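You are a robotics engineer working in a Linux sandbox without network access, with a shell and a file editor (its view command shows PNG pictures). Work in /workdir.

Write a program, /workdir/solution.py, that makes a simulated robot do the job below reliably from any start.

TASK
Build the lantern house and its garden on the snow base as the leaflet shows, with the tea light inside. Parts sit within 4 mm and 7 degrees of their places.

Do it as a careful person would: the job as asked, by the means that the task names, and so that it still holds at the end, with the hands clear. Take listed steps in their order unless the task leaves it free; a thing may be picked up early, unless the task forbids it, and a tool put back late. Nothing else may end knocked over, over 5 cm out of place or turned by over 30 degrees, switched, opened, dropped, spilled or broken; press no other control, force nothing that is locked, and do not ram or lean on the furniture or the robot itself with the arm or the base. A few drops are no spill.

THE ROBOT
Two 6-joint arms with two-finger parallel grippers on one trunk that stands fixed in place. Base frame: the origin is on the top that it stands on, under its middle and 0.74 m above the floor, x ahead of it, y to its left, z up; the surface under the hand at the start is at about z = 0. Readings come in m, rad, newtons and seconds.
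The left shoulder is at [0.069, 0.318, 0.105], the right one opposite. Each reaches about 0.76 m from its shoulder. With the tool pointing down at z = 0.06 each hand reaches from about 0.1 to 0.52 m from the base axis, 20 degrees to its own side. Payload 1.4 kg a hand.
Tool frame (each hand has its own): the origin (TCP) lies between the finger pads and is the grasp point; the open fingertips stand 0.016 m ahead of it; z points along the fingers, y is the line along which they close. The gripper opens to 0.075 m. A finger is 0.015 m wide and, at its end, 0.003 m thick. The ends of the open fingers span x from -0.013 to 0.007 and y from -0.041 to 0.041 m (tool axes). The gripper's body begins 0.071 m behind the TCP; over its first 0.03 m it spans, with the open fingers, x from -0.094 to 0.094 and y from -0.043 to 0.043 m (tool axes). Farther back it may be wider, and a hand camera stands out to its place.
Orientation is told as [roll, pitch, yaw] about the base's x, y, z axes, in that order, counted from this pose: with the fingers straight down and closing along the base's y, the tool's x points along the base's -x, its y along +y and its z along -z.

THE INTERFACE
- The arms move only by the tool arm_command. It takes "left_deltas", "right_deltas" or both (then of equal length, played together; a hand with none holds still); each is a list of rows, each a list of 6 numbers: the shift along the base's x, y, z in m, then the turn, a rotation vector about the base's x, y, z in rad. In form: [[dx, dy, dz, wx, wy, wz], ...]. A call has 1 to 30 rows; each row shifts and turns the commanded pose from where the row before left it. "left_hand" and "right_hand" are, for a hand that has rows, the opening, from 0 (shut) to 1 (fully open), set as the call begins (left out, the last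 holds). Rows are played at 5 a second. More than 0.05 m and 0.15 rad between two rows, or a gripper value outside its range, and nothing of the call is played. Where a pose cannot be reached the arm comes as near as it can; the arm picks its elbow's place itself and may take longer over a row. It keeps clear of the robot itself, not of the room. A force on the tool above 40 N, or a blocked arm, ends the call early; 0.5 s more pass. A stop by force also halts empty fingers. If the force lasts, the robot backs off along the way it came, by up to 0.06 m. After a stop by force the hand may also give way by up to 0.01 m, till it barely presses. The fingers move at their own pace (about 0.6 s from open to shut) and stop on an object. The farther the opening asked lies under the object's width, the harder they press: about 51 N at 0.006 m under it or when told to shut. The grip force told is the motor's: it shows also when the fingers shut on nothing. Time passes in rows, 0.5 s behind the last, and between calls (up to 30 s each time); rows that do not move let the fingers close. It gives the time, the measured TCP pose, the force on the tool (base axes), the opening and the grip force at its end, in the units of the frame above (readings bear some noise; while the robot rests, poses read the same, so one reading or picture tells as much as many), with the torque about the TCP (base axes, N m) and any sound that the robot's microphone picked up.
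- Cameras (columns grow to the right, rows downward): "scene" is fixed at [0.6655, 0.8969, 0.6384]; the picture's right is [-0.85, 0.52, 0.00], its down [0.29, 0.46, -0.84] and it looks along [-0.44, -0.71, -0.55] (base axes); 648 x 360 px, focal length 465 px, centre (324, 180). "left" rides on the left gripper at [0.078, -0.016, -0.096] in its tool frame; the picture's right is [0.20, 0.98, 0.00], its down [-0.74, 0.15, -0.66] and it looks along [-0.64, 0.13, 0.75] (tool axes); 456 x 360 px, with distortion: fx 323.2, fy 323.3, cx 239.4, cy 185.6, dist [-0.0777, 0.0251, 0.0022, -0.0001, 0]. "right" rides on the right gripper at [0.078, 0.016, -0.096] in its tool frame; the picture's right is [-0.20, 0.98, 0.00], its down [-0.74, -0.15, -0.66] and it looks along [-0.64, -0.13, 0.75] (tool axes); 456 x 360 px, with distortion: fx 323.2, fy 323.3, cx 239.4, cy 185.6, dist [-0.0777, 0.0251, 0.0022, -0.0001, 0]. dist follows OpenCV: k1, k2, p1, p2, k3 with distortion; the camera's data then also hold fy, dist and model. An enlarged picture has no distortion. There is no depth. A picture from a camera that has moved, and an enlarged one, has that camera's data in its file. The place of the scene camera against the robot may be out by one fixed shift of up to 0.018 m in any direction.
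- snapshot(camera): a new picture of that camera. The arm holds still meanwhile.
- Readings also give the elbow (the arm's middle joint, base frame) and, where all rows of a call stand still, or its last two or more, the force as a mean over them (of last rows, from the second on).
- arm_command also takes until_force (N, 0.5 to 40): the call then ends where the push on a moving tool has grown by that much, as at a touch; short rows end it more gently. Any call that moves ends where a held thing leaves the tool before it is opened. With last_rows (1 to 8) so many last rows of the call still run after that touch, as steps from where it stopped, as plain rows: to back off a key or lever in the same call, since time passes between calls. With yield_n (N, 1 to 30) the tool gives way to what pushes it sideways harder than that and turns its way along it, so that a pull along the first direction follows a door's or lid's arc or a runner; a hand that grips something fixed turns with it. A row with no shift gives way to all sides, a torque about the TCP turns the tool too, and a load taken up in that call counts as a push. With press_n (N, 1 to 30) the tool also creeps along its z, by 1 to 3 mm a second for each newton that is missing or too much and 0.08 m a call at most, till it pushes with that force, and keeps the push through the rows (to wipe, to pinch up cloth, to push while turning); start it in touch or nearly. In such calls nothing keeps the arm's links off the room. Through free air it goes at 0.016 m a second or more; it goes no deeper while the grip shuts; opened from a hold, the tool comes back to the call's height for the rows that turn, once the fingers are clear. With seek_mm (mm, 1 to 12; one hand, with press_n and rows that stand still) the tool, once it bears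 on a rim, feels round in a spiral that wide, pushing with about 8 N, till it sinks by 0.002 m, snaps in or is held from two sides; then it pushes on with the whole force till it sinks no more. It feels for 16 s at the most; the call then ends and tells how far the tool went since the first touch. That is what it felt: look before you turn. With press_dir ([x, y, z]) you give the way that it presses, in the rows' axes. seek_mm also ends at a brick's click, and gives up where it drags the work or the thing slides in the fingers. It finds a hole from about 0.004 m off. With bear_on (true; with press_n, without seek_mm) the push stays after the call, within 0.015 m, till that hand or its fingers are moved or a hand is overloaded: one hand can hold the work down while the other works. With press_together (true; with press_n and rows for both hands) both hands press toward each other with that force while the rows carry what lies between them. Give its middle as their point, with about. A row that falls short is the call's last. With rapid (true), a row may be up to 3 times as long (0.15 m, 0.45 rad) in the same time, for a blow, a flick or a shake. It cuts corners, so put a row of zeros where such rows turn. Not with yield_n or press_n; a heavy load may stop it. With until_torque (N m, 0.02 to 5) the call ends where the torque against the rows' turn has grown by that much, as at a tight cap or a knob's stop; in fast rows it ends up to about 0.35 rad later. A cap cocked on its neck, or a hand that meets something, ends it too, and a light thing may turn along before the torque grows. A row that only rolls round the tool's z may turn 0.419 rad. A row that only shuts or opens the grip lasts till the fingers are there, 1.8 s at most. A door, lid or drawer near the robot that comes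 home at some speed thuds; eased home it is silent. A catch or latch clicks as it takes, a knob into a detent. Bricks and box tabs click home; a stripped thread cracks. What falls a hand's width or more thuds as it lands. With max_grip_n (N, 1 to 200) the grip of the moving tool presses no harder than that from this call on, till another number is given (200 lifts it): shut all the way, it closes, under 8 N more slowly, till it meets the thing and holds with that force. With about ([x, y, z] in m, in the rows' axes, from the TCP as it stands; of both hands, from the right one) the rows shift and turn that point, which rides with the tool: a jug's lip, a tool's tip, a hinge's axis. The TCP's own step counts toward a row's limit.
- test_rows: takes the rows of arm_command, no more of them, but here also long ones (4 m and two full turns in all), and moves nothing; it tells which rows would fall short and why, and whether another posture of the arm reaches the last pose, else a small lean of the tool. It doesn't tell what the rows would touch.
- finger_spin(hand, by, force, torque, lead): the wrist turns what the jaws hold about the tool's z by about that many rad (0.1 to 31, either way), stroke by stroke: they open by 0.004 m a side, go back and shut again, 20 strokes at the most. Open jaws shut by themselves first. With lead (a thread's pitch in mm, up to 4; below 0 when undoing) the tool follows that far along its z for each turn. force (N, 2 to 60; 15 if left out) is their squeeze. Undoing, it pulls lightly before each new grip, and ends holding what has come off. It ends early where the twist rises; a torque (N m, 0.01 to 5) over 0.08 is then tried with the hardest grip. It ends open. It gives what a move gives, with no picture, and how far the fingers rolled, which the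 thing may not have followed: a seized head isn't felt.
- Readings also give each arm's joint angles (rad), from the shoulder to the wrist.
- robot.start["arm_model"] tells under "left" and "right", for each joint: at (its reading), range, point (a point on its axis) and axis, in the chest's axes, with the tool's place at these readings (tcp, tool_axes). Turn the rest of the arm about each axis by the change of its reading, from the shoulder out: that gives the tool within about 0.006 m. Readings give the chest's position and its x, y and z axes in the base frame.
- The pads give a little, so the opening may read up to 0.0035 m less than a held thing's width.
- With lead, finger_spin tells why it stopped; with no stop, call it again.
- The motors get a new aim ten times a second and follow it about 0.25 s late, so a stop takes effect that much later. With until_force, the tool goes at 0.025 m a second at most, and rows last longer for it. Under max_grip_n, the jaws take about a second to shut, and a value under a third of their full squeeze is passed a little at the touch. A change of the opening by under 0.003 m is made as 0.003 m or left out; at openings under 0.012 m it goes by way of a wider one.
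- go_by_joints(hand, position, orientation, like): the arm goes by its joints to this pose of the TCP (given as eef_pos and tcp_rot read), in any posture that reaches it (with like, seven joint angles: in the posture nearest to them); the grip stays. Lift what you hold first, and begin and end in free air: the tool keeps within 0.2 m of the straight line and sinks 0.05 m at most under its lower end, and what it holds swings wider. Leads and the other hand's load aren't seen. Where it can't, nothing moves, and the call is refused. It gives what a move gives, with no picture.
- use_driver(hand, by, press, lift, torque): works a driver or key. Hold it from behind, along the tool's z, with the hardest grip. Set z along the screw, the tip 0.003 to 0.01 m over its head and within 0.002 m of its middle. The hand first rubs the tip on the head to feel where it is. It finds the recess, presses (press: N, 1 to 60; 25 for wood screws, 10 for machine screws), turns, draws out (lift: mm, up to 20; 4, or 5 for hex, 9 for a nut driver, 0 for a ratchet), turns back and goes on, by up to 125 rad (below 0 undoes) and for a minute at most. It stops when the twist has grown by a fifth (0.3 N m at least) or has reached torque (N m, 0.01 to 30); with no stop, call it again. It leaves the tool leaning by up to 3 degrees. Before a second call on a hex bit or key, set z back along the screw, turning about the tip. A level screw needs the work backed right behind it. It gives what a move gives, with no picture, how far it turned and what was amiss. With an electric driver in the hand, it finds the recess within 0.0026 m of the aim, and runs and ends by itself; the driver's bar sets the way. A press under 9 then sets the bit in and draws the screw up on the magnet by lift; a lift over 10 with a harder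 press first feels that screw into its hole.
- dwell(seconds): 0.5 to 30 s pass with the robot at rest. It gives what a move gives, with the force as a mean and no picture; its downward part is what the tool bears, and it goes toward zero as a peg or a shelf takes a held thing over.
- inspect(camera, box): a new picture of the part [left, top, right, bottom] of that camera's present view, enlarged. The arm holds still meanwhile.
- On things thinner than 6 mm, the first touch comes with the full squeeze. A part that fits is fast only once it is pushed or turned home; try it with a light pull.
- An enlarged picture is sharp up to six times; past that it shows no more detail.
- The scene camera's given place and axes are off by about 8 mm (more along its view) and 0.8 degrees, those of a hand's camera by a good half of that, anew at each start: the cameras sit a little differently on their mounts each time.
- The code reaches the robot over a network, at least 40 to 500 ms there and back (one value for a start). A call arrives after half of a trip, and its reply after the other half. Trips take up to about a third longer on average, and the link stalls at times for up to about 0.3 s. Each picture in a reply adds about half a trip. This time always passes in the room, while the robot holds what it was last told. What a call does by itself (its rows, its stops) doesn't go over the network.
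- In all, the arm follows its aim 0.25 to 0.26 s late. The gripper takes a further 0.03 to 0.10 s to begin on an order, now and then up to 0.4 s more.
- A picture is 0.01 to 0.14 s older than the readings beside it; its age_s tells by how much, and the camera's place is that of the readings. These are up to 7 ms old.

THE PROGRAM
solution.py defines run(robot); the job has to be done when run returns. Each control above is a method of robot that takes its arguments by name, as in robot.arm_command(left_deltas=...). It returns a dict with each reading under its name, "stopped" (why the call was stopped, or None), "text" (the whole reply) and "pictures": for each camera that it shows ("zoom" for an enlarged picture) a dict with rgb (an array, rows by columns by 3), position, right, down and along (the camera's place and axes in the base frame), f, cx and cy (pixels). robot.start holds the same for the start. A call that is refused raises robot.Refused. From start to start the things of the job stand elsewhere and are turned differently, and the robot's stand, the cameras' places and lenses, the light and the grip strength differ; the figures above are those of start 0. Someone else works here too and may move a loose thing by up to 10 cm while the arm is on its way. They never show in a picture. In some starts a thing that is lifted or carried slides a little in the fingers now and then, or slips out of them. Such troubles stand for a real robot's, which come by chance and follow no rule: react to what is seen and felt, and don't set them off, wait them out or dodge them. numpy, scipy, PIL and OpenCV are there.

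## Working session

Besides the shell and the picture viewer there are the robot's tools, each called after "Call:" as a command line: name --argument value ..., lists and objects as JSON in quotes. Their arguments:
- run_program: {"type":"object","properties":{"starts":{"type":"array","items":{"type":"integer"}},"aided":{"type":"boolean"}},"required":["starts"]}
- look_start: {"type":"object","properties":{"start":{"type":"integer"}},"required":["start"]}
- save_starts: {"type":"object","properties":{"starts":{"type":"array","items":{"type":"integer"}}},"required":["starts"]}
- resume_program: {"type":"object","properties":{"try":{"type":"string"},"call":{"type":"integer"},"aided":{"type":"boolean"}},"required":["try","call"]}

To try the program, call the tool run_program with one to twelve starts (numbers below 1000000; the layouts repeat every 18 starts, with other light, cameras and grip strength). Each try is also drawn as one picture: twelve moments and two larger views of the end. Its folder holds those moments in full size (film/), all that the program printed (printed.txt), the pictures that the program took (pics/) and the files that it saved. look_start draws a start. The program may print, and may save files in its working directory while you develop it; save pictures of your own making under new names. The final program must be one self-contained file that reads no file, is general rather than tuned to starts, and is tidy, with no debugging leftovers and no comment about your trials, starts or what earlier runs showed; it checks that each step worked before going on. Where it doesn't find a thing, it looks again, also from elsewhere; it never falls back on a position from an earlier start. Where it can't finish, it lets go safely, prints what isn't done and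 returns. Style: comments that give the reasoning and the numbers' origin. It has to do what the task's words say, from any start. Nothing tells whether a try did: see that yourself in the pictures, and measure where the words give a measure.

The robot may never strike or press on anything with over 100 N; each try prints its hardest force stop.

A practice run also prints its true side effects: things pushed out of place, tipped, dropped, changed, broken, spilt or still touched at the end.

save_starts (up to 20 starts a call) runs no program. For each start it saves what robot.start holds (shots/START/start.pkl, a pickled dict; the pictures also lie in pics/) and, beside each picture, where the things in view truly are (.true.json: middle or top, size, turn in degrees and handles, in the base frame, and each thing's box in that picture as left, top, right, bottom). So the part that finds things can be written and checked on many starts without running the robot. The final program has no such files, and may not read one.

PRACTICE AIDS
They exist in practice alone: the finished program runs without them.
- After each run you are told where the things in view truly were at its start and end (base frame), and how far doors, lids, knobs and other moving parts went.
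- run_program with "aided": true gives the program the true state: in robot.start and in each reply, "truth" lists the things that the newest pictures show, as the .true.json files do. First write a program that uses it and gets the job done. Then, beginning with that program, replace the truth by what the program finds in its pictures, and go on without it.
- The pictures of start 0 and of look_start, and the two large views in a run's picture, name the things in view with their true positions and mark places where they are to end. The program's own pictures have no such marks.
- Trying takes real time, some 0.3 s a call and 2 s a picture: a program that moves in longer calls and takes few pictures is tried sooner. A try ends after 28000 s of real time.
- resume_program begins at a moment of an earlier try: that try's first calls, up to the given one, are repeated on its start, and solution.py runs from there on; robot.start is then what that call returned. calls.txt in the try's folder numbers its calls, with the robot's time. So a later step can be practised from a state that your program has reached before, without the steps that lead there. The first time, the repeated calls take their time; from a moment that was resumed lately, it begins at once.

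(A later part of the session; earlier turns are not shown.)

```bash
cd /workdir; mkdir -p dev; cat > dev/leaf.py <<'E'
import pickle,numpy as np,cv2,sys
def proj(p,P):
    d=P-p['position']; z=d@p['along']
    return np.stack([p['cx']+p['f']*(d@p['right'])/z,p['cy']+p['f']*(d@p['down'])/z],-1)
outs=[]
for run,c,yaw in [('003_start8',[0.645,-0.15,0.133],-90),('003_start11',[0.556,-0.004,0.133],-135),('003_start12',[0.645,0.12,0.133],-90),('003_start26',[0.645,-0.15,0.133],-90)]:
    o=pickle.load(open(f'runs/{run}/out.pkl','rb'))
    a=np.radians(yaw); ex=np.array([np.cos(a),np.sin(a),0]); ey=np.array([-np.sin(a),np.cos(a),0])
    up=ey*np.sin(np.radians(28))+np.array([0,0,1])*np.cos(np.radians(28))
    c=np.array(c)-ey*0.028
    u,v=np.meshgrid(np.linspace(-0.3,0.3,1500),np.linspace(0.2,-0.2,1000))
    P=c+u[...,None]*ex+v[...,None]*up
    img=np.zeros((1000,1500,3),np.uint8)
    for n,z in o['zooms']:
        if n!='leaf': continue
        uv=proj(z,P).astype(np.float32)
        w=cv2.remap(z['rgb'],uv[...,0],uv[...,1],cv2.INTER_CUBIC)
        m=(uv[...,0]>2)&(uv[...,0]<645)&(uv[...,1]>2)&(uv[...,1]<357)
        img[m]=w[m]
    cv2.imwrite(f'/tmp/leaf_{run}.png',img[...,::-1])
    outs.append(cv2.resize(img,(750,500),interpolation=cv2.INTER_AREA))
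cv2.imwrite('/tmp/m0.png',np.vstack([np.hstack(outs[:2]),np.hstack(outs[2:])])[...,::-1])
E
python3 dev/leaf.py
```

```text
(no output)
```

View /tmp/m0.png

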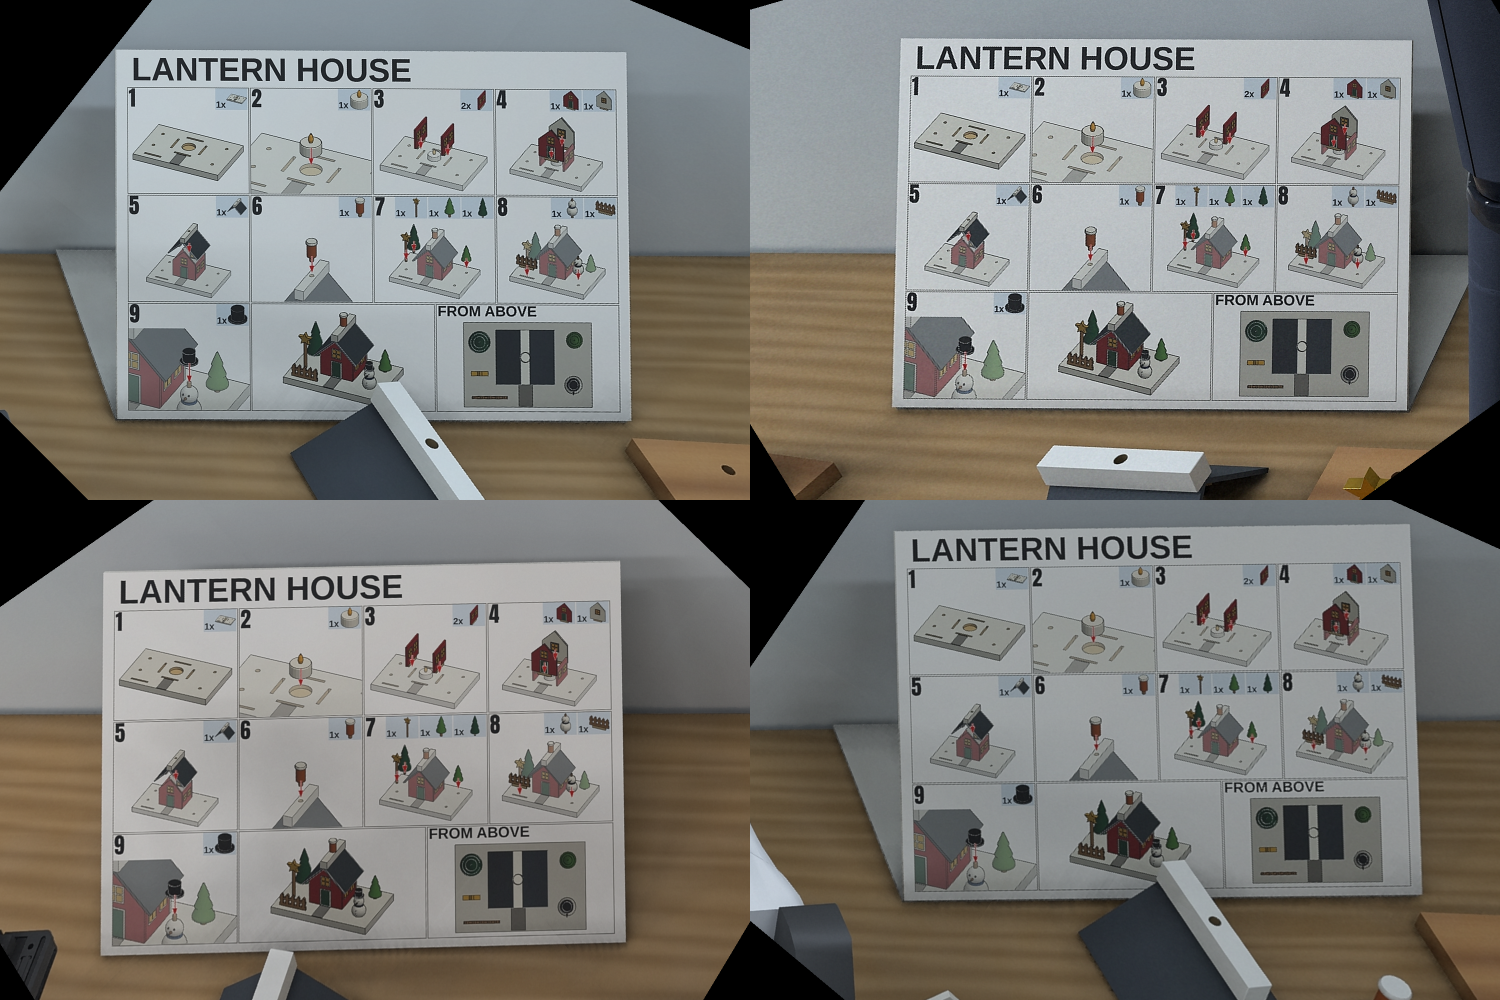

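View /tmp/leaf_003_start8.png

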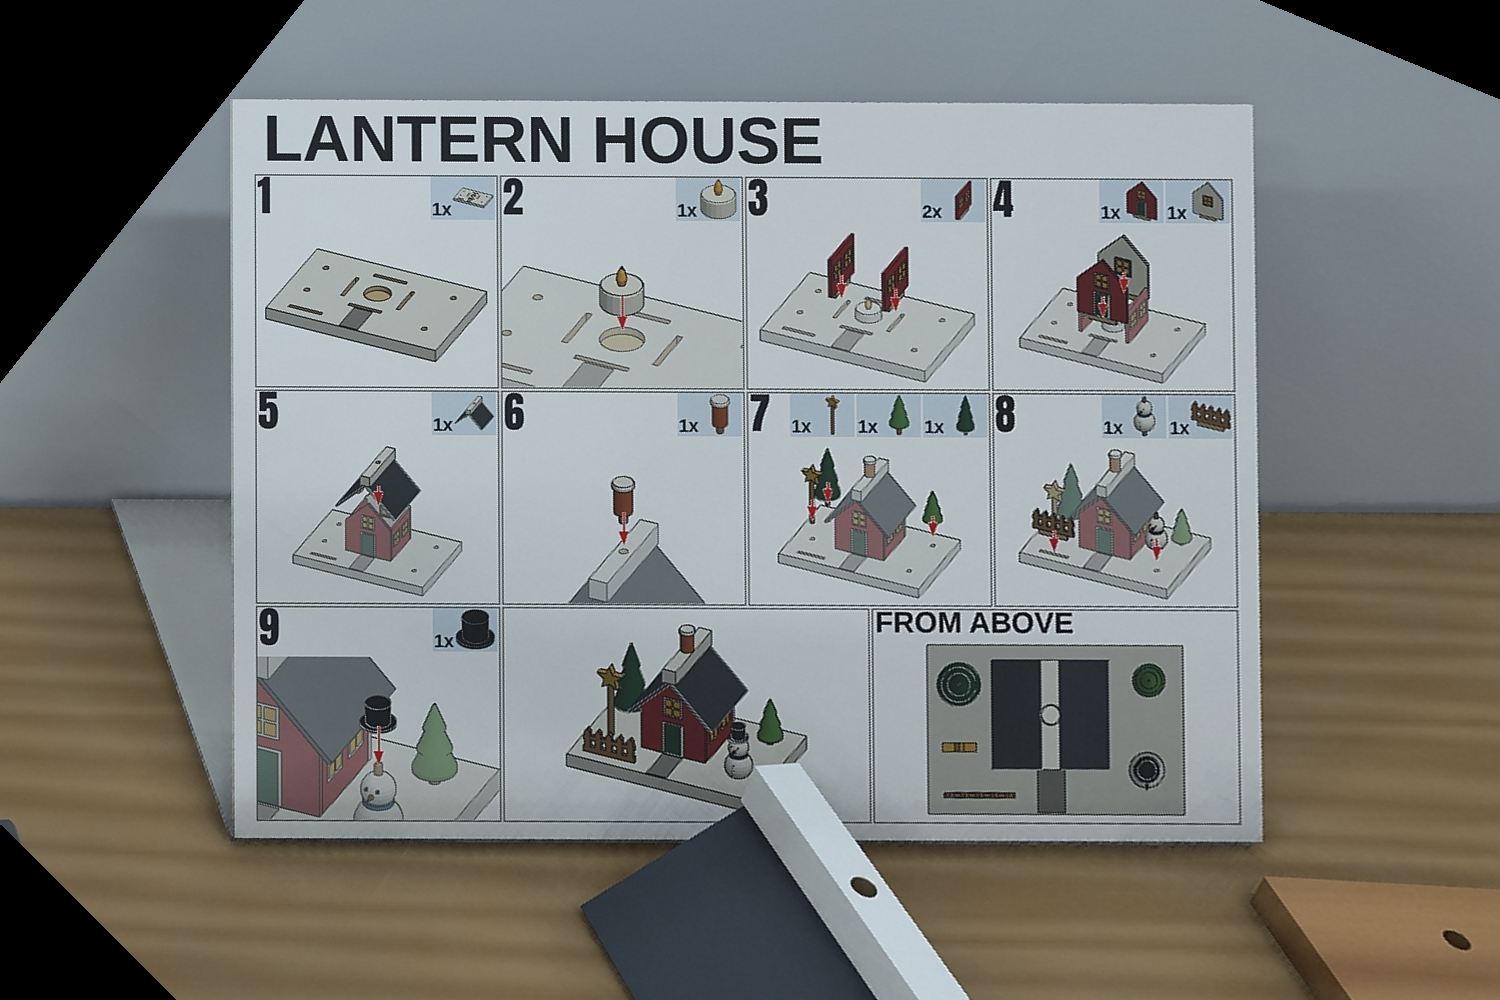

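```bash
cd /workdir; cat > dev/parts.py <<'E'
import pickle,numpy as np,cv2,sys
for run in ['003_start8','003_start11']:
    o=pickle.load(open(f'runs/{run}/out.pkl','rb'))
    ims=[z['rgb'][:,124:524] for n,z in o['zooms'] if n!='leaf']
    while len(ims)<12: ims.append(ims[0]*0)
    cv2.imwrite(f'/tmp/p_{run}.png',np.vstack([np.hstack(ims[i*4:i*4+4]) for i in range(3)])[...,::-1])
E
python3 dev/parts.py
```

```text
(no output)
```

View /tmp/p_003_start8.png

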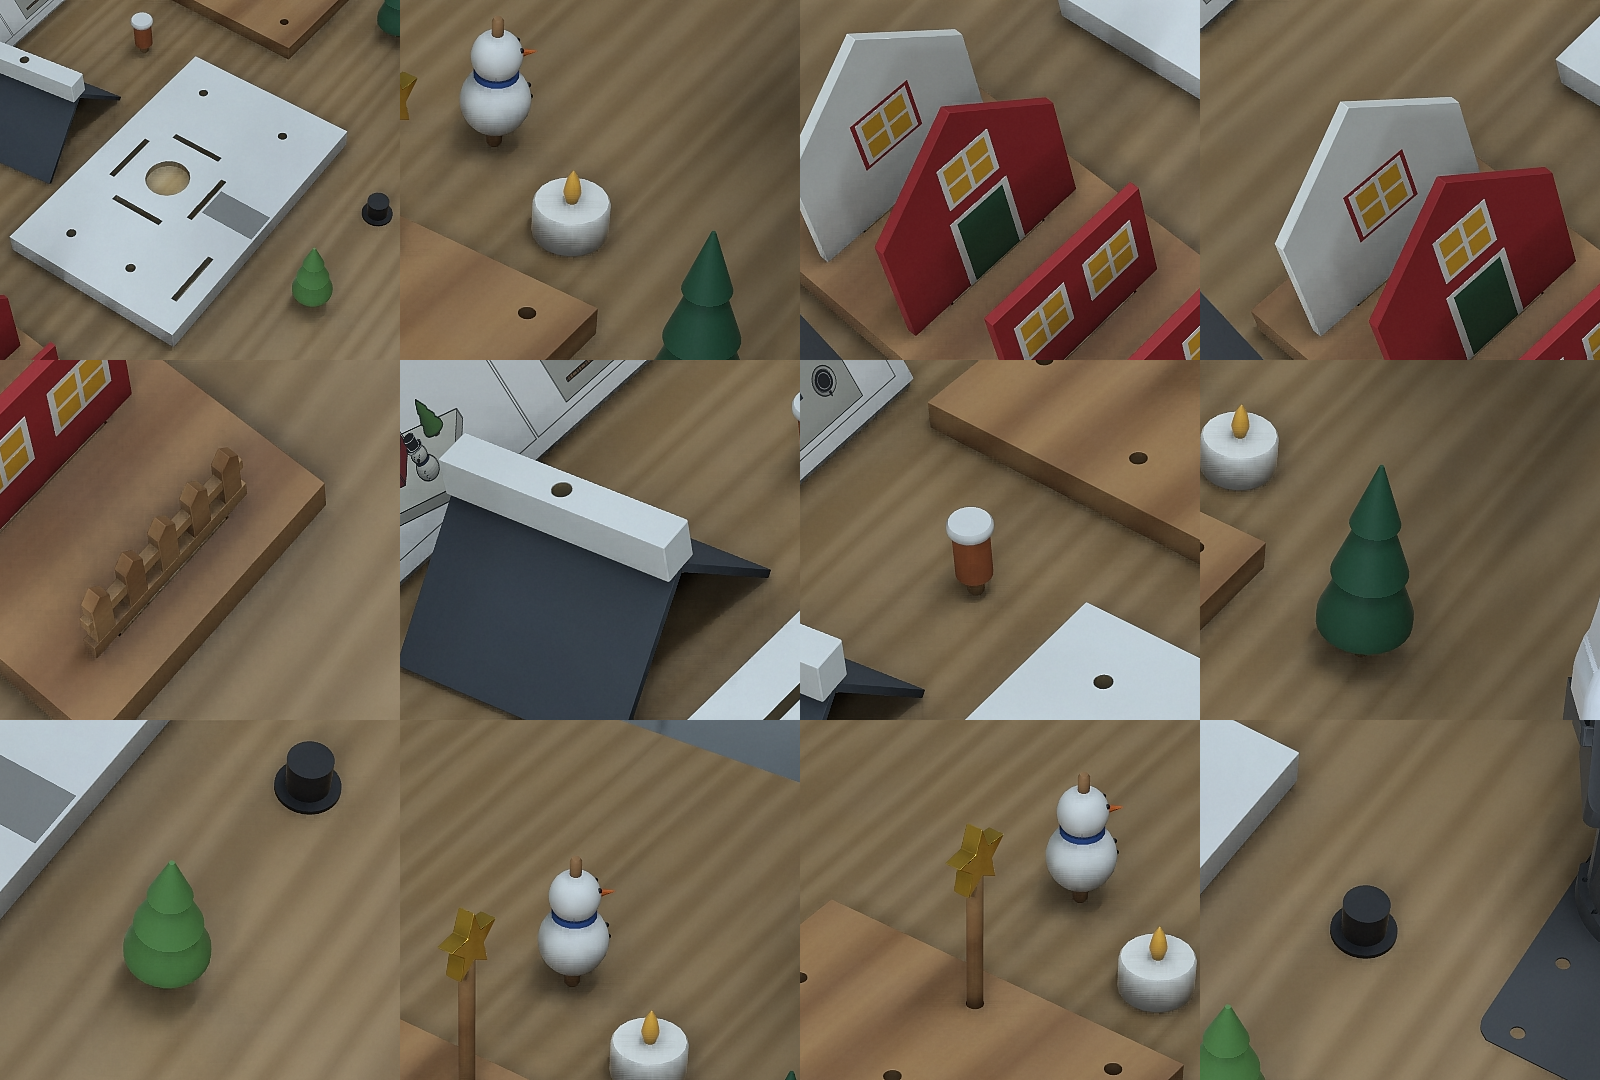

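View /tmp/p_003_start11.png

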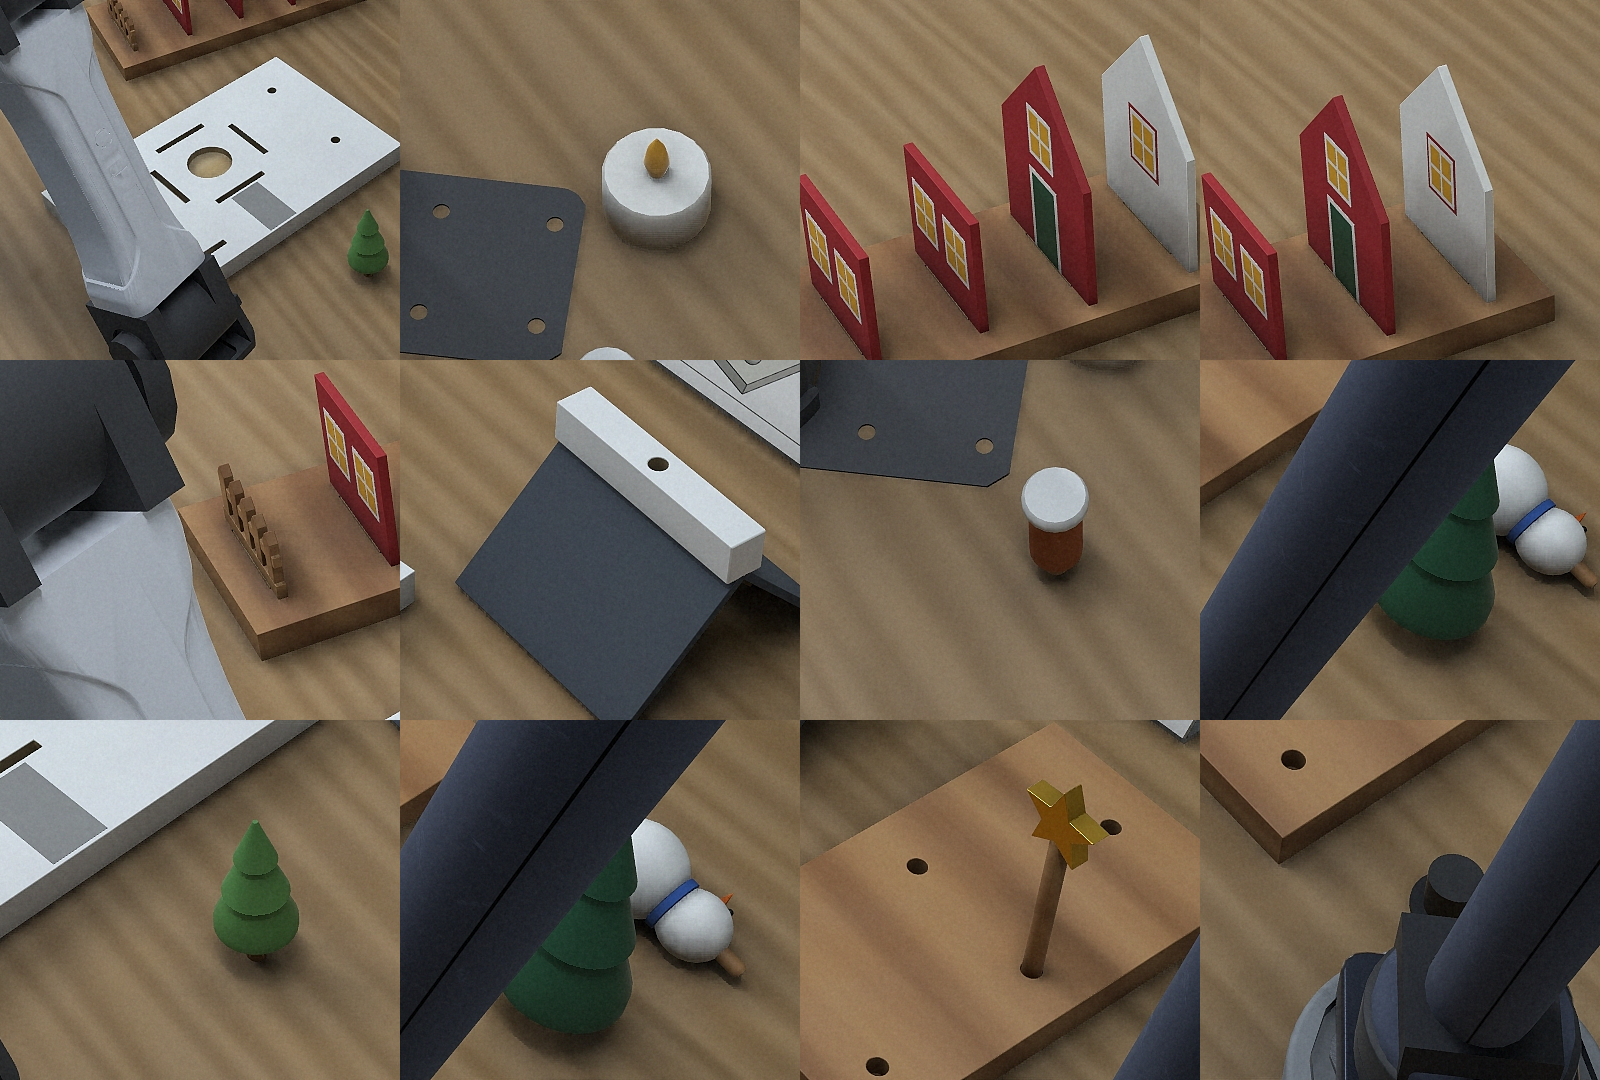

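```bash
cd /workdir; cat > dev/kin0.py <<'E'
import pickle,numpy as np
from scipy.spatial.transform import Rotation as Ro
np.set_printoptions(precision=4,suppress=True,linewidth=160)
for s in (0,1,3,5,9,16):
  st=pickle.load(open(f'/workdir/shots/{s}/start.pkl','rb'))
  for h in('left','right'):
    m=st['arm_model'][h]
    P=np.array(m['point']);A=np.array(m['axis']);at=np.array(m['at'])
    tcp=np.array(m['tcp']);R=np.array(m['tool_axes'])
    # bring to the zero posture
    P=P.copy();A=A.copy();Rt=R.T.copy() if True else R
    tgt=np.array([0,0,0,np.pi/2,np.pi/2,np.pi/2,0])
    for j in range(7):
        if j==2: continue
        Q=Ro.from_rotvec(A[j]/np.linalg.norm(A[j])*(tgt[j]-at[j])).as_matrix()
        for k in range(j+1,7): P[k]=P[j]+Q@(P[k]-P[j]);A[k]=Q@A[k]
        tcp=P[j]+Q@(tcp-P[j]);Rt=Q@Rt
    if s==0: print(h,'\n',P,'\n',A,'\n',tcp,'\n',Rt)
    else: print(s,h,P[0],P[1],P[3],P[4],tcp,Rt[:,2])
    c=st['pictures'][h]; 
    r=st[h+'_tcp_rot']; R0=np.diag([-1,1,-1.]); Rr=Ro.from_euler('xyz',r).as_matrix()@R0
    print('    cam',Rr.T@(c['position']-st[h+'_eef_pos']),Rr.T@c['along'],Rr.T@c['right'],c['f'],c['cx'],c['cy'],c['dist'],c['rgb'].shape)
E
python3 dev/kin0.py
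```

```text
left 
 [[ 0.06    0.3    -0.0409]
 [ 0.08    0.3     0.    ]
 [ 0.08    0.3     0.    ]
 [ 0.08    0.3     0.2641]
 [ 0.325   0.2999  0.3241]
 [ 0.3644  0.3     0.25  ]
 [ 0.3249  0.3     0.2148]] 
 [[ 0.      0.     -1.    ]
 [ 0.      1.      0.    ]
 [ 0.      0.      0.    ]
 [ 0.      1.      0.    ]
 [ 0.      1.      0.    ]
 [ 1.      0.     -0.    ]
 [ 0.     -0.0001  1.    ]] 
 [0.281  0.3    0.0838] 
 [[-1.     -0.     -0.    ]
 [-0.      1.      0.0001]
 [ 0.      0.0001 -1.    ]]
    cam [ 0.0775 -0.0167 -0.0962] [-0.6435  0.1351  0.7533] [ 0.2036  0.9791 -0.0017] 323.2 239.4 185.6 [-0.0777  0.0251  0.0022 -0.0001  0.    ] (360, 456, 3)
right 
 [[ 0.06   -0.3    -0.0409]
 [ 0.08   -0.3    -0.    ]
 [ 0.08   -0.3    -0.    ]
 [ 0.08   -0.3     0.264 ]
 [ 0.325  -0.3     0.324 ]
 [ 0.3645 -0.3     0.25  ]
 [ 0.325  -0.3     0.2147]] 
 [[ 0.      0.      1.    ]
 [ 0.      1.      0.    ]
 [ 0.      0.      0.    ]
 [ 0.      1.     -0.    ]
 [ 0.      1.     -0.    ]
 [-0.9999  0.0001  0.    ]
 [ 0.      0.     -1.    ]] 
 [ 0.281  -0.3     0.0837] 
 [[-1.      0.      0.    ]
 [ 0.      1.      0.    ]
 [-0.     -0.0001 -1.    ]]
    cam [ 0.0783  0.0165 -0.0965] [-0.6431 -0.1311  0.7544] [-0.2009  0.9797 -0.0008] 323.2 239.4 185.6 [-0.0777  0.0251  0.0022 -0.0001  0.    ] (360, 456, 3)
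1 left [ 0.06    0.3    -0.0409] [0.08   0.2999 0.    ] [0.08  0.3   0.264] [0.325 0.3   0.324] [0.281  0.3    0.0837] [-0.0001 -0.     -1.    ]
    cam [ 0.0787 -0.0166 -0.0967] [-0.6433  0.1324  0.754 ] [0.2028 0.9792 0.0011] 323.2 239.4 185.6 [-0.0777  0.0251  0.0022 -0.0001  0.    ] (360, 456, 3)
1 right [ 0.06   -0.3    -0.0409] [ 0.08 -0.3   0.  ] [ 0.08  -0.3    0.264] [ 0.3249 -0.3     0.3241] [ 0.2809 -0.3     0.0837] [ 0.0001  0.     -1.    ]
    cam [ 0.0752  0.0156 -0.0932] [-0.6425 -0.134   0.7544] [-0.2029  0.9793  0.0011] 323.2 239.4 185.6 [-0.0777  0.0251  0.0022 -0.0001  0.    ] (360, 456, 3)
3 left [ 0.06    0.3    -0.0409] [0.08   0.2999 0.    ] [0.08  0.3   0.264] [0.325 0.3   0.324] [0.281  0.3    0.0838] [-0.0001  0.     -1.    ]
    cam [ 0.0778 -0.0164 -0.0962] [-0.644   0.1311  0.7538] [0.2014 0.9795 0.0017] 323.2 239.4 185.6 [-0.0777  0.0251  0.0022 -0.0001  0.    ] (360, 456, 3)
3 right [ 0.06   -0.3    -0.0409] [ 0.08   -0.2999  0.    ] [ 0.08   -0.3     0.2641] [ 0.325 -0.3    0.324] [ 0.281  -0.3     0.0837] [-0.0001 -0.     -1.    ]
    cam [ 0.0781  0.0162 -0.0965] [-0.6427 -0.1346  0.7543] [-0.2045  0.9789  0.0004] 323.2 239.4 185.6 [-0.0777  0.0251  0.0022 -0.0001  0.    ] (360, 456, 3)
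5 left [ 0.06    0.3    -0.0409] [0.08 0.3  0.  ] [0.0799 0.3    0.2641] [0.325 0.3   0.324] [0.2811 0.3    0.0838] [ 0.0002 -0.0001 -1.    ]
    cam [ 0.078  -0.0169 -0.0965] [-0.6433  0.1336  0.7538] [0.2034 0.9791 0.0001] 323.2 239.4 185.6 [-0.0777  0.0251  0.0022 -0.0001  0.    ] (360, 456, 3)
5 right [ 0.06   -0.3    -0.0409] [ 0.08 -0.3   0.  ] [ 0.08   -0.3     0.2641] [ 0.325  -0.3     0.3241] [ 0.281  -0.3     0.0838] [-0.      0.0001 -1.    ]
    cam [ 0.078   0.0162 -0.0966] [-0.643  -0.1336  0.7541] [-0.2031  0.9792  0.0004] 323.2 239.4 185.6 [-0.0777  0.0251  0.0022 -0.0001  0.    ] (360, 456, 3)
9 left [ 0.06    0.3    -0.0409] [0.08 0.3  0.  ] [0.08  0.3   0.264] [0.3249 0.3    0.3241] [0.281  0.3    0.0838] [ 0.0001 -0.     -1.    ]
    cam [ 0.0775 -0.0159 -0.0966] [-0.6415  0.1323  0.7556] [0.203  0.9792 0.0009] 323.2 239.4 185.6 [-0.0777  0.0251  0.0022 -0.0001  0.    ] (360, 456, 3)
9 right [ 0.06   -0.3    -0.0409] [ 0.08   -0.2999  0.    ] [ 0.08   -0.2999  0.264 ] [ 0.325 -0.3    0.324] [ 0.2809 -0.3     0.0837] [-0.0002 -0.     -1.    ]
    cam [ 0.0782  0.0163 -0.0963] [-0.6415 -0.1347  0.7552] [-0.203   0.9791  0.0022] 323.2 239.4 185.6 [-0.0777  0.0251  0.0022 -0.0001  0.    ] (360, 456, 3)
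16 left [ 0.06    0.3    -0.0409] [0.08   0.2999 0.    ] [0.0799 0.3    0.264 ] [0.325 0.3   0.324] [0.281  0.3    0.0837] [-0.  0. -1.]
    cam [ 0.0785 -0.0166 -0.0963] [-0.6436  0.1346  0.7535] [ 0.2046  0.9789 -0.0001] 323.2 239.4 185.6 [-0.0777  0.0251  0.0022 -0.0001  0.    ] (360, 456, 3)
16 right [ 0.06   -0.3    -0.0409] [ 0.08   -0.2999  0.    ] [ 0.08  -0.3    0.264] [ 0.325 -0.3    0.324] [ 0.2811 -0.3     0.0838] [-0.     -0.0001 -1.    ]
    cam [ 0.0781  0.0162 -0.0964] [-0.6435 -0.1329  0.7539] [-0.2025  0.9793 -0.0002] 323.2 239.4 185.6 [-0.0777  0.0251  0.0022 -0.0001  0.    ] (360, 456, 3)
```

```bash
cd /workdir; cat > dev/core0.py <<'E'
import numpy as np, pickle, time, cv2
from scipy.spatial.transform import Rotation as Ro
np.set_printoptions(precision=4,suppress=True,linewidth=170)
R_DOWN=np.diag([-1.,1,-1])
def rot(v): return Ro.from_rotvec(v).as_matrix()
def rvec(R): return Ro.from_matrix(R).as_rotvec()
def pose(R,p):
    T=np.eye(4);T[:3,:3]=R;T[:3,3]=p;return T
def Rz(a): return rot([0,0,a])
def Ry(a): return rot([0,a,0])
def Rx(a): return rot([a,0,0])
SIDE={'left':1,'right':-1}
LO=np.array([-2.583,-1.5359,0.0349,-1.5359,0.0349,-2.0595]);HI=np.array([3.0194,2.0595,3.0543,1.5359,3.1067,2.0595])
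def fk(h,q):
    s=-SIDE[h]
    T=pose(Rz(s*q[0]),[0.06,0.3*SIDE[h],0.105])@pose(Ry(q[1]),[0.02,0,0])@pose(Ry(q[2]-np.pi/2),[0,0,0.264])@pose(Ry(q[3]-np.pi/2),[0.245,0,0.06])
    T=T@pose(Rx(-s*(q[4]-np.pi/2)),[0,0,-0.074])@pose(Rz(-s*q[5]),[0,0,0])@pose(R_DOWN,[-0.044,0,-0.1663])
    return T
def ik(h,T):
    s=-SIDE[h];R=T[:3,:3]@R_DOWN
    W=T[:3,3]-R@np.array([-0.044,0,-0.1663])-np.array([0.06,0.3*SIDE[h],0.105])
    a=np.arctan2(W[1],W[0]);M=Rz(-a)@R
    p,b,c=Ro.from_matrix(M).as_euler('YXZ')
    x=np.hypot(W[0],W[1])-0.02+0.074*np.sin(p);z=W[2]+0.074*np.cos(p)
    l1,l2=0.264,np.hypot(0.245,0.06);d=np.hypot(x,z)
    cg=(d*d-l1*l1-l2*l2)/(2*l1*l2)
    if abs(cg)>1: return None
    g=np.arccos(cg)
    q2=np.arctan2(x,z)-np.arctan2(l2*np.sin(g),l1+l2*np.cos(g))
    q3=g+np.arctan2(0.06,0.245)
    q=np.array([s*a,q2,q3,p-q2-q3+np.pi,np.pi/2-s*b,-s*c])
    return q
def ok(q,m=0.02): return q is not None and np.all(q>LO+m) and np.all(q<HI-m)
def read_T(r,h): return pose(Ro.from_euler('xyz',r[h+'_tcp_rot']).as_matrix()@R_DOWN,r[h+'_eef_pos'])
def read_q(r,h): return np.delete(np.array(r[h+'_joint angles']),2)
def delta(A,B): return list(B[:3,3]-A[:3,3])+list(rvec(B[:3,:3]@A[:3,:3].T))
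class Arm:
    def __init__(s,robot,h):
        s.robot=robot;s.h=h;s.r=robot.start;s.cmd=read_T(s.r,h)
    @property
    def T(s): return read_T(s.r,s.h)
    @property
    def q(s): return read_q(s.r,s.h)
    def send(s,Ts,**kw):
        for i in range(0,len(Ts),30):
            rows=[]
            for T in Ts[i:i+30]:
                rows.append([float(x) for x in delta(s.cmd,T)]);s.cmd=T
            s.r=s.robot.arm_command(**{s.h+'_deltas':rows},**kw)
            if s.r['stopped'] or 'out of reach' in s.r['text']: print('STOP',s.r['stopped'],[l for l in s.r['text'].split('\n') if 'reach' in l])
        return s.r
    def line(s,T,step=0.02,rs=0.1,hold=0,**kw):
        d=np.array(delta(s.cmd,T));n=int(max(1,np.ceil(max(np.linalg.norm(d[:3])/step,np.linalg.norm(d[3:])/rs))))
        return s.send([pose(rot(d[3:]*k/n)@s.cmd[:3,:3],s.cmd[:3,3]+d[:3]*k/n) for k in range(1,n+1)]+[T]*hold,**kw)
    def joints(s,T,hold=0,**kw):
        q0=ik(s.h,s.cmd);q1=ik(s.h,T);assert ok(q1,0),q1
        n=1
        while True:
            Ts=[fk(s.h,q0+(q1-q0)*k/n) for k in range(n+1)]
            D=np.array([delta(a,b) for a,b in zip(Ts,Ts[1:])])
            if np.linalg.norm(D[:,:3],axis=1).max()<0.035 and np.linalg.norm(D[:,3:],axis=1).max()<0.13: break
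            n+=1
        return s.send(Ts[1:]+[T]*hold,**kw)
    def grip(s,v,n=4,**kw): return s.send([s.cmd]*n,**{s.h+'_hand':v},**kw)
def proj(p,P):
    d=np.asarray(P)-p['position']; z=d@p['along']
    x=(d@p['right'])/z;y=(d@p['down'])/z
    if p.get('dist') is not None:
        k1,k2,p1,p2,_=p['dist'];r2=x*x+y*y;g=1+k1*r2+k2*r2*r2
        x,y=x*g+2*p1*x*y+p2*(r2+2*x*x),y*g+p1*(r2+2*y*y)+2*p2*x*y
    return np.stack([p['cx']+p['f']*x,p['cy']+p.get('fy',p['f'])*y],-1)
def tool(p,yaw=0,tilt=0,az=0):
    # fingers lean by tilt towards azimuth az
    return pose(Rz(az)@Ry(-tilt)@Rz(yaw-az)@R_DOWN,p)
E
python3 - <<'E'
import sys;sys.path.insert(0,'/workdir/dev')
from core0 import *
for s in (0,1,5):
  st=pickle.load(open(f'/workdir/shots/{s}/start.pkl','rb'))
  for h in SIDE:
    q=read_q(st,h);print(np.array(delta(fk(h,q),read_T(st,h))),ik(h,fk(h,q))-q)
for tilt in (0,10,20,30,40):
  print('tilt',tilt)
  for yaw in (0,90):
    print('  ',[ (r,max([0]+[round(z,3) for z in np.arange(0,0.5,0.005) if ok(ik('right',tool([0.06+r,-0.3,z],np.radians(yaw),np.radians(tilt))))])) for r in (0.1,0.15,0.2,0.25,0.3,0.35,0.4,0.45,0.5,0.55,0.6)].__repr__().replace('np.float64','').replace('(','').replace('))',';'))
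E
cat > dev/e1.py <<'E'
def run(robot):
    A=Arm(robot,'left');out=[]
    p=robot.start['pictures']['scene']
    T0=tool([0.26,0.60,0.14],0.3,0.0,0.9)
    for k in range(4):
        r=A.send([A.cmd]*2); print('hold',np.array(delta(A.cmd,A.T)))
    for yaw,g in [(-0.6,1),(0.2,1),(1.02,1),(1.8,1),(2.6,1),(2.6,0),(1.02,0),(-0.55,0),(-0.55,0.3),(1.02,0.3)]:
        T=tool([0.3,0.56,0.14],yaw,0,0)
        if not ok(ik('left',T)): print('no',yaw,ik('left',T));continue
        A.joints(T,hold=3,left_hand=g)
        print(yaw,np.array(delta(A.cmd,A.T)),A.r['left_finger_gap'],A.r['left_wrist_force'])
        c=proj(p,A.T[:3,3]+[0,0,0.08])
        rr=robot.inspect(camera='scene',box=[int(c[0]-130),int(min(c[1]-90,180)),int(c[0]+130),int(min(c[1]+90,360))])
        s=robot.snapshot(camera='left')
        out.append((A.T,A.r['left_finger_gap'],rr['pictures']['zoom'],s['pictures']['left']))
    print(s.keys(), s['text'])
    pickle.dump(out,open('out.pkl','wb'))
E
cat dev/core0.py dev/e1.py > solution.py
```

```text
[ 0.0002  0.0001  0.0001 -0.0011 -0.0008  0.0009] [ 0.  0. -0.  0.  0. -0.]
[ 0.      0.0002  0.      0.0001 -0.0008  0.    ] [ 0. -0. -0.  0. -0.  0.]
[-0.      0.0004 -0.0004  0.0005  0.0015 -0.    ] [ 0. -0.  0.  0.  0.  0.]
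[-0.0004  0.0003 -0.0004  0.0021  0.0009 -0.    ] [ 0. -0.  0. -0.  0.  0.]
[ 0.0004 -0.0001  0.0002 -0.0004  0.0001 -0.002 ] [ 0. -0.  0. -0.  0.  0.]
[ 0.      0.0002  0.0003  0.0015 -0.0009  0.    ] [-0. -0.  0. -0.  0. -0.]
tilt 0
   [0.1, 0.14;, 0.15, 0.16;, 0.2, 0.17;, 0.25, 0.17;, 0.3, 0.16;, 0.35, 0.14;, 0.4, 0.105;, 0.45, 0.045;, 0.5, 0), 0.55, 0), 0.6, 0)]
   [0.1, 0.12;, 0.15, 0.15;, 0.2, 0.165;, 0.25, 0.17;, 0.3, 0.17;, 0.35, 0.16;, 0.4, 0.135;, 0.45, 0.1;, 0.5, 0.03;, 0.55, 0), 0.6, 0)]
tilt 10
   [0.1, 0.16;, 0.15, 0.19;, 0.2, 0.205;, 0.25, 0.21;, 0.3, 0.205;, 0.35, 0.195;, 0.4, 0.165;, 0.45, 0.125;, 0.5, 0.045;, 0.55, 0), 0.6, 0)]
   [0.1, 0.135;, 0.15, 0.175;, 0.2, 0.2;, 0.25, 0.215;, 0.3, 0.22;, 0.35, 0.21;, 0.4, 0.195;, 0.45, 0.17;, 0.5, 0.12;, 0.55, 0.03;, 0.6, 0)]
tilt 20
   [0.1, 0.185;, 0.15, 0.22;, 0.2, 0.24;, 0.25, 0.255;, 0.3, 0.255;, 0.35, 0.245;, 0.4, 0.225;, 0.45, 0.19;, 0.5, 0.135;, 0.55, 0.025;, 0.6, 0)]
   [0.1, 0.145;, 0.15, 0.205;, 0.2, 0.24;, 0.25, 0.26;, 0.3, 0.265;, 0.35, 0.265;, 0.4, 0.255;, 0.45, 0.235;, 0.5, 0.195;, 0.55, 0.13;, 0.6, 0.005;]
tilt 30
   [0.1, 0.215;, 0.15, 0.26;, 0.2, 0.285;, 0.25, 0.295;, 0.3, 0.3;, 0.35, 0.295;, 0.4, 0.28;, 0.45, 0.25;, 0.5, 0.2;, 0.55, 0.13;, 0.6, 0.01;]
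   [0.1, 0.125;, 0.15, 0.24;, 0.2, 0.285;, 0.25, 0.31;, 0.3, 0.32;, 0.35, 0.32;, 0.4, 0.31;, 0.45, 0.295;, 0.5, 0.26;, 0.55, 0.205;, 0.6, 0.125;]
tilt 40
   [0.1, 0.255;, 0.15, 0.3;, 0.2, 0.33;, 0.25, 0.345;, 0.3, 0.35;, 0.35, 0.345;, 0.4, 0.33;, 0.45, 0.305;, 0.5, 0.26;, 0.55, 0.205;, 0.6, 0.125;]
   [0.1, 0.065;, 0.15, 0.265;, 0.2, 0.33;, 0.25, 0.36;, 0.3, 0.375;, 0.35, 0.375;, 0.4, 0.365;, 0.45, 0.35;, 0.5, 0.315;, 0.55, 0.27;, 0.6, 0.21;]
```

Call:
run_program --starts '[2]'

```text
start 2: the program ran to its end; ended at 45 s after 34 calls; force stops 0; side effects: none; picture: runs/004_start2/film.png
truly, at the start (base frame, m): snow base middle [0.316, 0.303, 0.01], turned -41.0 degrees; battery tea light middle [0.136, 0.25, 0.019], turned 159.0 degrees; red door gable middle [0.508, 0.407, 0.066], turned -124.0 degrees; white back gable middle [0.553, 0.377, 0.066], turned -124.0 degrees; side wall middle [0.416, 0.469, 0.043], turned -124.0 degrees; side wall middle [0.462, 0.438, 0.043], turned -124.0 degrees; picket fence middle [0.371, 0.499, 0.029], turned -124.0 degrees; grey roof middle [0.431, 0.12, 0.04], turned -135.0 degrees; orange chimney middle [0.174, 0.202, 0.021], turned 3.0 degrees; tall fir tree middle [0.287, 0.078, 0.055], turned -62.0 degrees; small fir tree middle [-0.039, 0.102, 0.038], turned -55.0 degrees; wooden snowman middle [0.22, 0.16, 0.038], turned 156.0 degrees; star post middle [0.198, -0.031, 0.063], turned -134.0 degrees; black top hat middle [0.083, -0.051, 0.009], turned -85.0 degrees; garden block middle [0.223, -0.006, 0.008], turned -134.0 degrees; lantern house leaflet middle [0.55, -0.005, 0.133], turned -136.0 degrees
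truly, at the end (base frame, m): snow base middle [0.316, 0.303, 0.01], turned -41.0 degrees; battery tea light middle [0.136, 0.25, 0.019], turned 159.0 degrees; red door gable middle [0.508, 0.407, 0.066], turned -124.0 degrees; white back gable middle [0.553, 0.377, 0.066], turned -124.0 degrees; side wall middle [0.416, 0.469, 0.043], turned -124.0 degrees; side wall middle [0.462, 0.438, 0.043], turned -124.0 degrees; picket fence middle [0.371, 0.499, 0.029], turned -124.0 degrees; grey roof middle [0.431, 0.12, 0.04], turned -135.0 degrees; orange chimney middle [0.174, 0.202, 0.021], turned 3.0 degrees; tall fir tree middle [0.287, 0.078, 0.055], turned -62.0 degrees; small fir tree middle [-0.039, 0.102, 0.038], turned -55.0 degrees; wooden snowman middle [0.22, 0.16, 0.038], turned 156.0 degrees; star post middle [0.198, -0.031, 0.063], turned -134.0 degrees; black top hat middle [0.083, -0.051, 0.009], turned -85.0 degrees; wall block middle [0.466, 0.435, 0.008], turned -124.0 degrees; garden block middle [0.223, -0.006, 0.008], turned -134.0 degrees
hold [-0.0002  0.0001  0.      0.      0.      0.    ]
hold [-0.0002  0.0001  0.      0.      0.      0.    ]
hold [-0.0002  0.0001  0.      0.      0.      0.    ]
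hold [-0.0002  0.0001  0.     -0.      0.002   0.    ]
-0.6 [-0.0012 -0.0003 -0.0043 -0.0013  0.0069  0.007 ] 0.075 [-0.3, -0.2, 0.1]
0.2 [ 0.0008 -0.0004  0.0004  0.0029  0.0006 -0.001 ] 0.075 [-0.1, -1.2, -0.2]
1.02 [ 0.0003 -0.0009  0.0015  0.007  -0.002  -0.004 ] 0.075 [0.1, -1.4, -0.5]
1.8 [ 0.0006 -0.0008 -0.0019 -0.0088  0.0072 -0.004 ] 0.075 [-0.2, -0.8, -0.2]
2.6 [ 0.0015 -0.0012 -0.0019 -0.005   0.0053 -0.005 ] 0.075 [-0.3, -0.1, 0.0]
2.6 [ 0.0009 -0.0005 -0.0022 -0.006   0.0036 -0.005 ] 0.0 [-0.4, 0.2, 0.0]
1.02 [-0.0005  0.0014  0.      0.0017 -0.001   0.005 ] 0.0 [-0.5, -0.8, -0.3]
-0.55 [-0.0001  0.0004 -0.0019 -0.0032  0.0043  0.009 ] 0.0 [0.7, -0.2, 0.3]
-0.55 [ 0.0003  0.0001 -0.0016 -0.0015  0.0033  0.007 ] 0.0221 [0.4, 0.6, 2.0]
1.02 [-0.0002 -0.0014  0.0008  0.0034 -0.0021 -0.004 ] 0.0221 [0.2, -1.2, -0.8]
dict_keys(['stopped', 'text', 'taken', 'pictures']) taken
```

```bash
cd /workdir; cat > dev/v.py <<'E'
import sys;sys.path.insert(0,'/workdir/dev')
from core0 import *
def grid(ims,n,fn='/tmp/m0.png',scale=1):
    h=max(i.shape[0] for i in ims);w=max(i.shape[1] for i in ims)
    ims=[np.pad(i,((0,h-i.shape[0]),(0,w-i.shape[1]),(0,0))) for i in ims]
    while len(ims)%n: ims.append(ims[0]*0)
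    G=np.vstack([np.hstack(ims[i:i+n]) for i in range(0,len(ims),n)])
    if scale!=1: G=cv2.resize(G,None,fx=scale,fy=scale,interpolation=cv2.INTER_AREA if scale<1 else cv2.INTER_CUBIC)
    cv2.imwrite(fn,G[...,::-1])
def gam(im,g=0.55): return (255*(im/255.)**g).astype(np.uint8)
E
python3 - <<'E'
import sys;sys.path.insert(0,'/workdir/dev')
from v import *
o=pickle.load(open('runs/004_start2/out.pkl','rb'))
grid([gam(x[2]['rgb'])[:,64:584] for x in o[:9]],3)
grid([gam(o[i][3]['rgb']) for i in (0,2,6,7,8,9)],3,'/tmp/m1.png')
E
```

```text
(no output)
```

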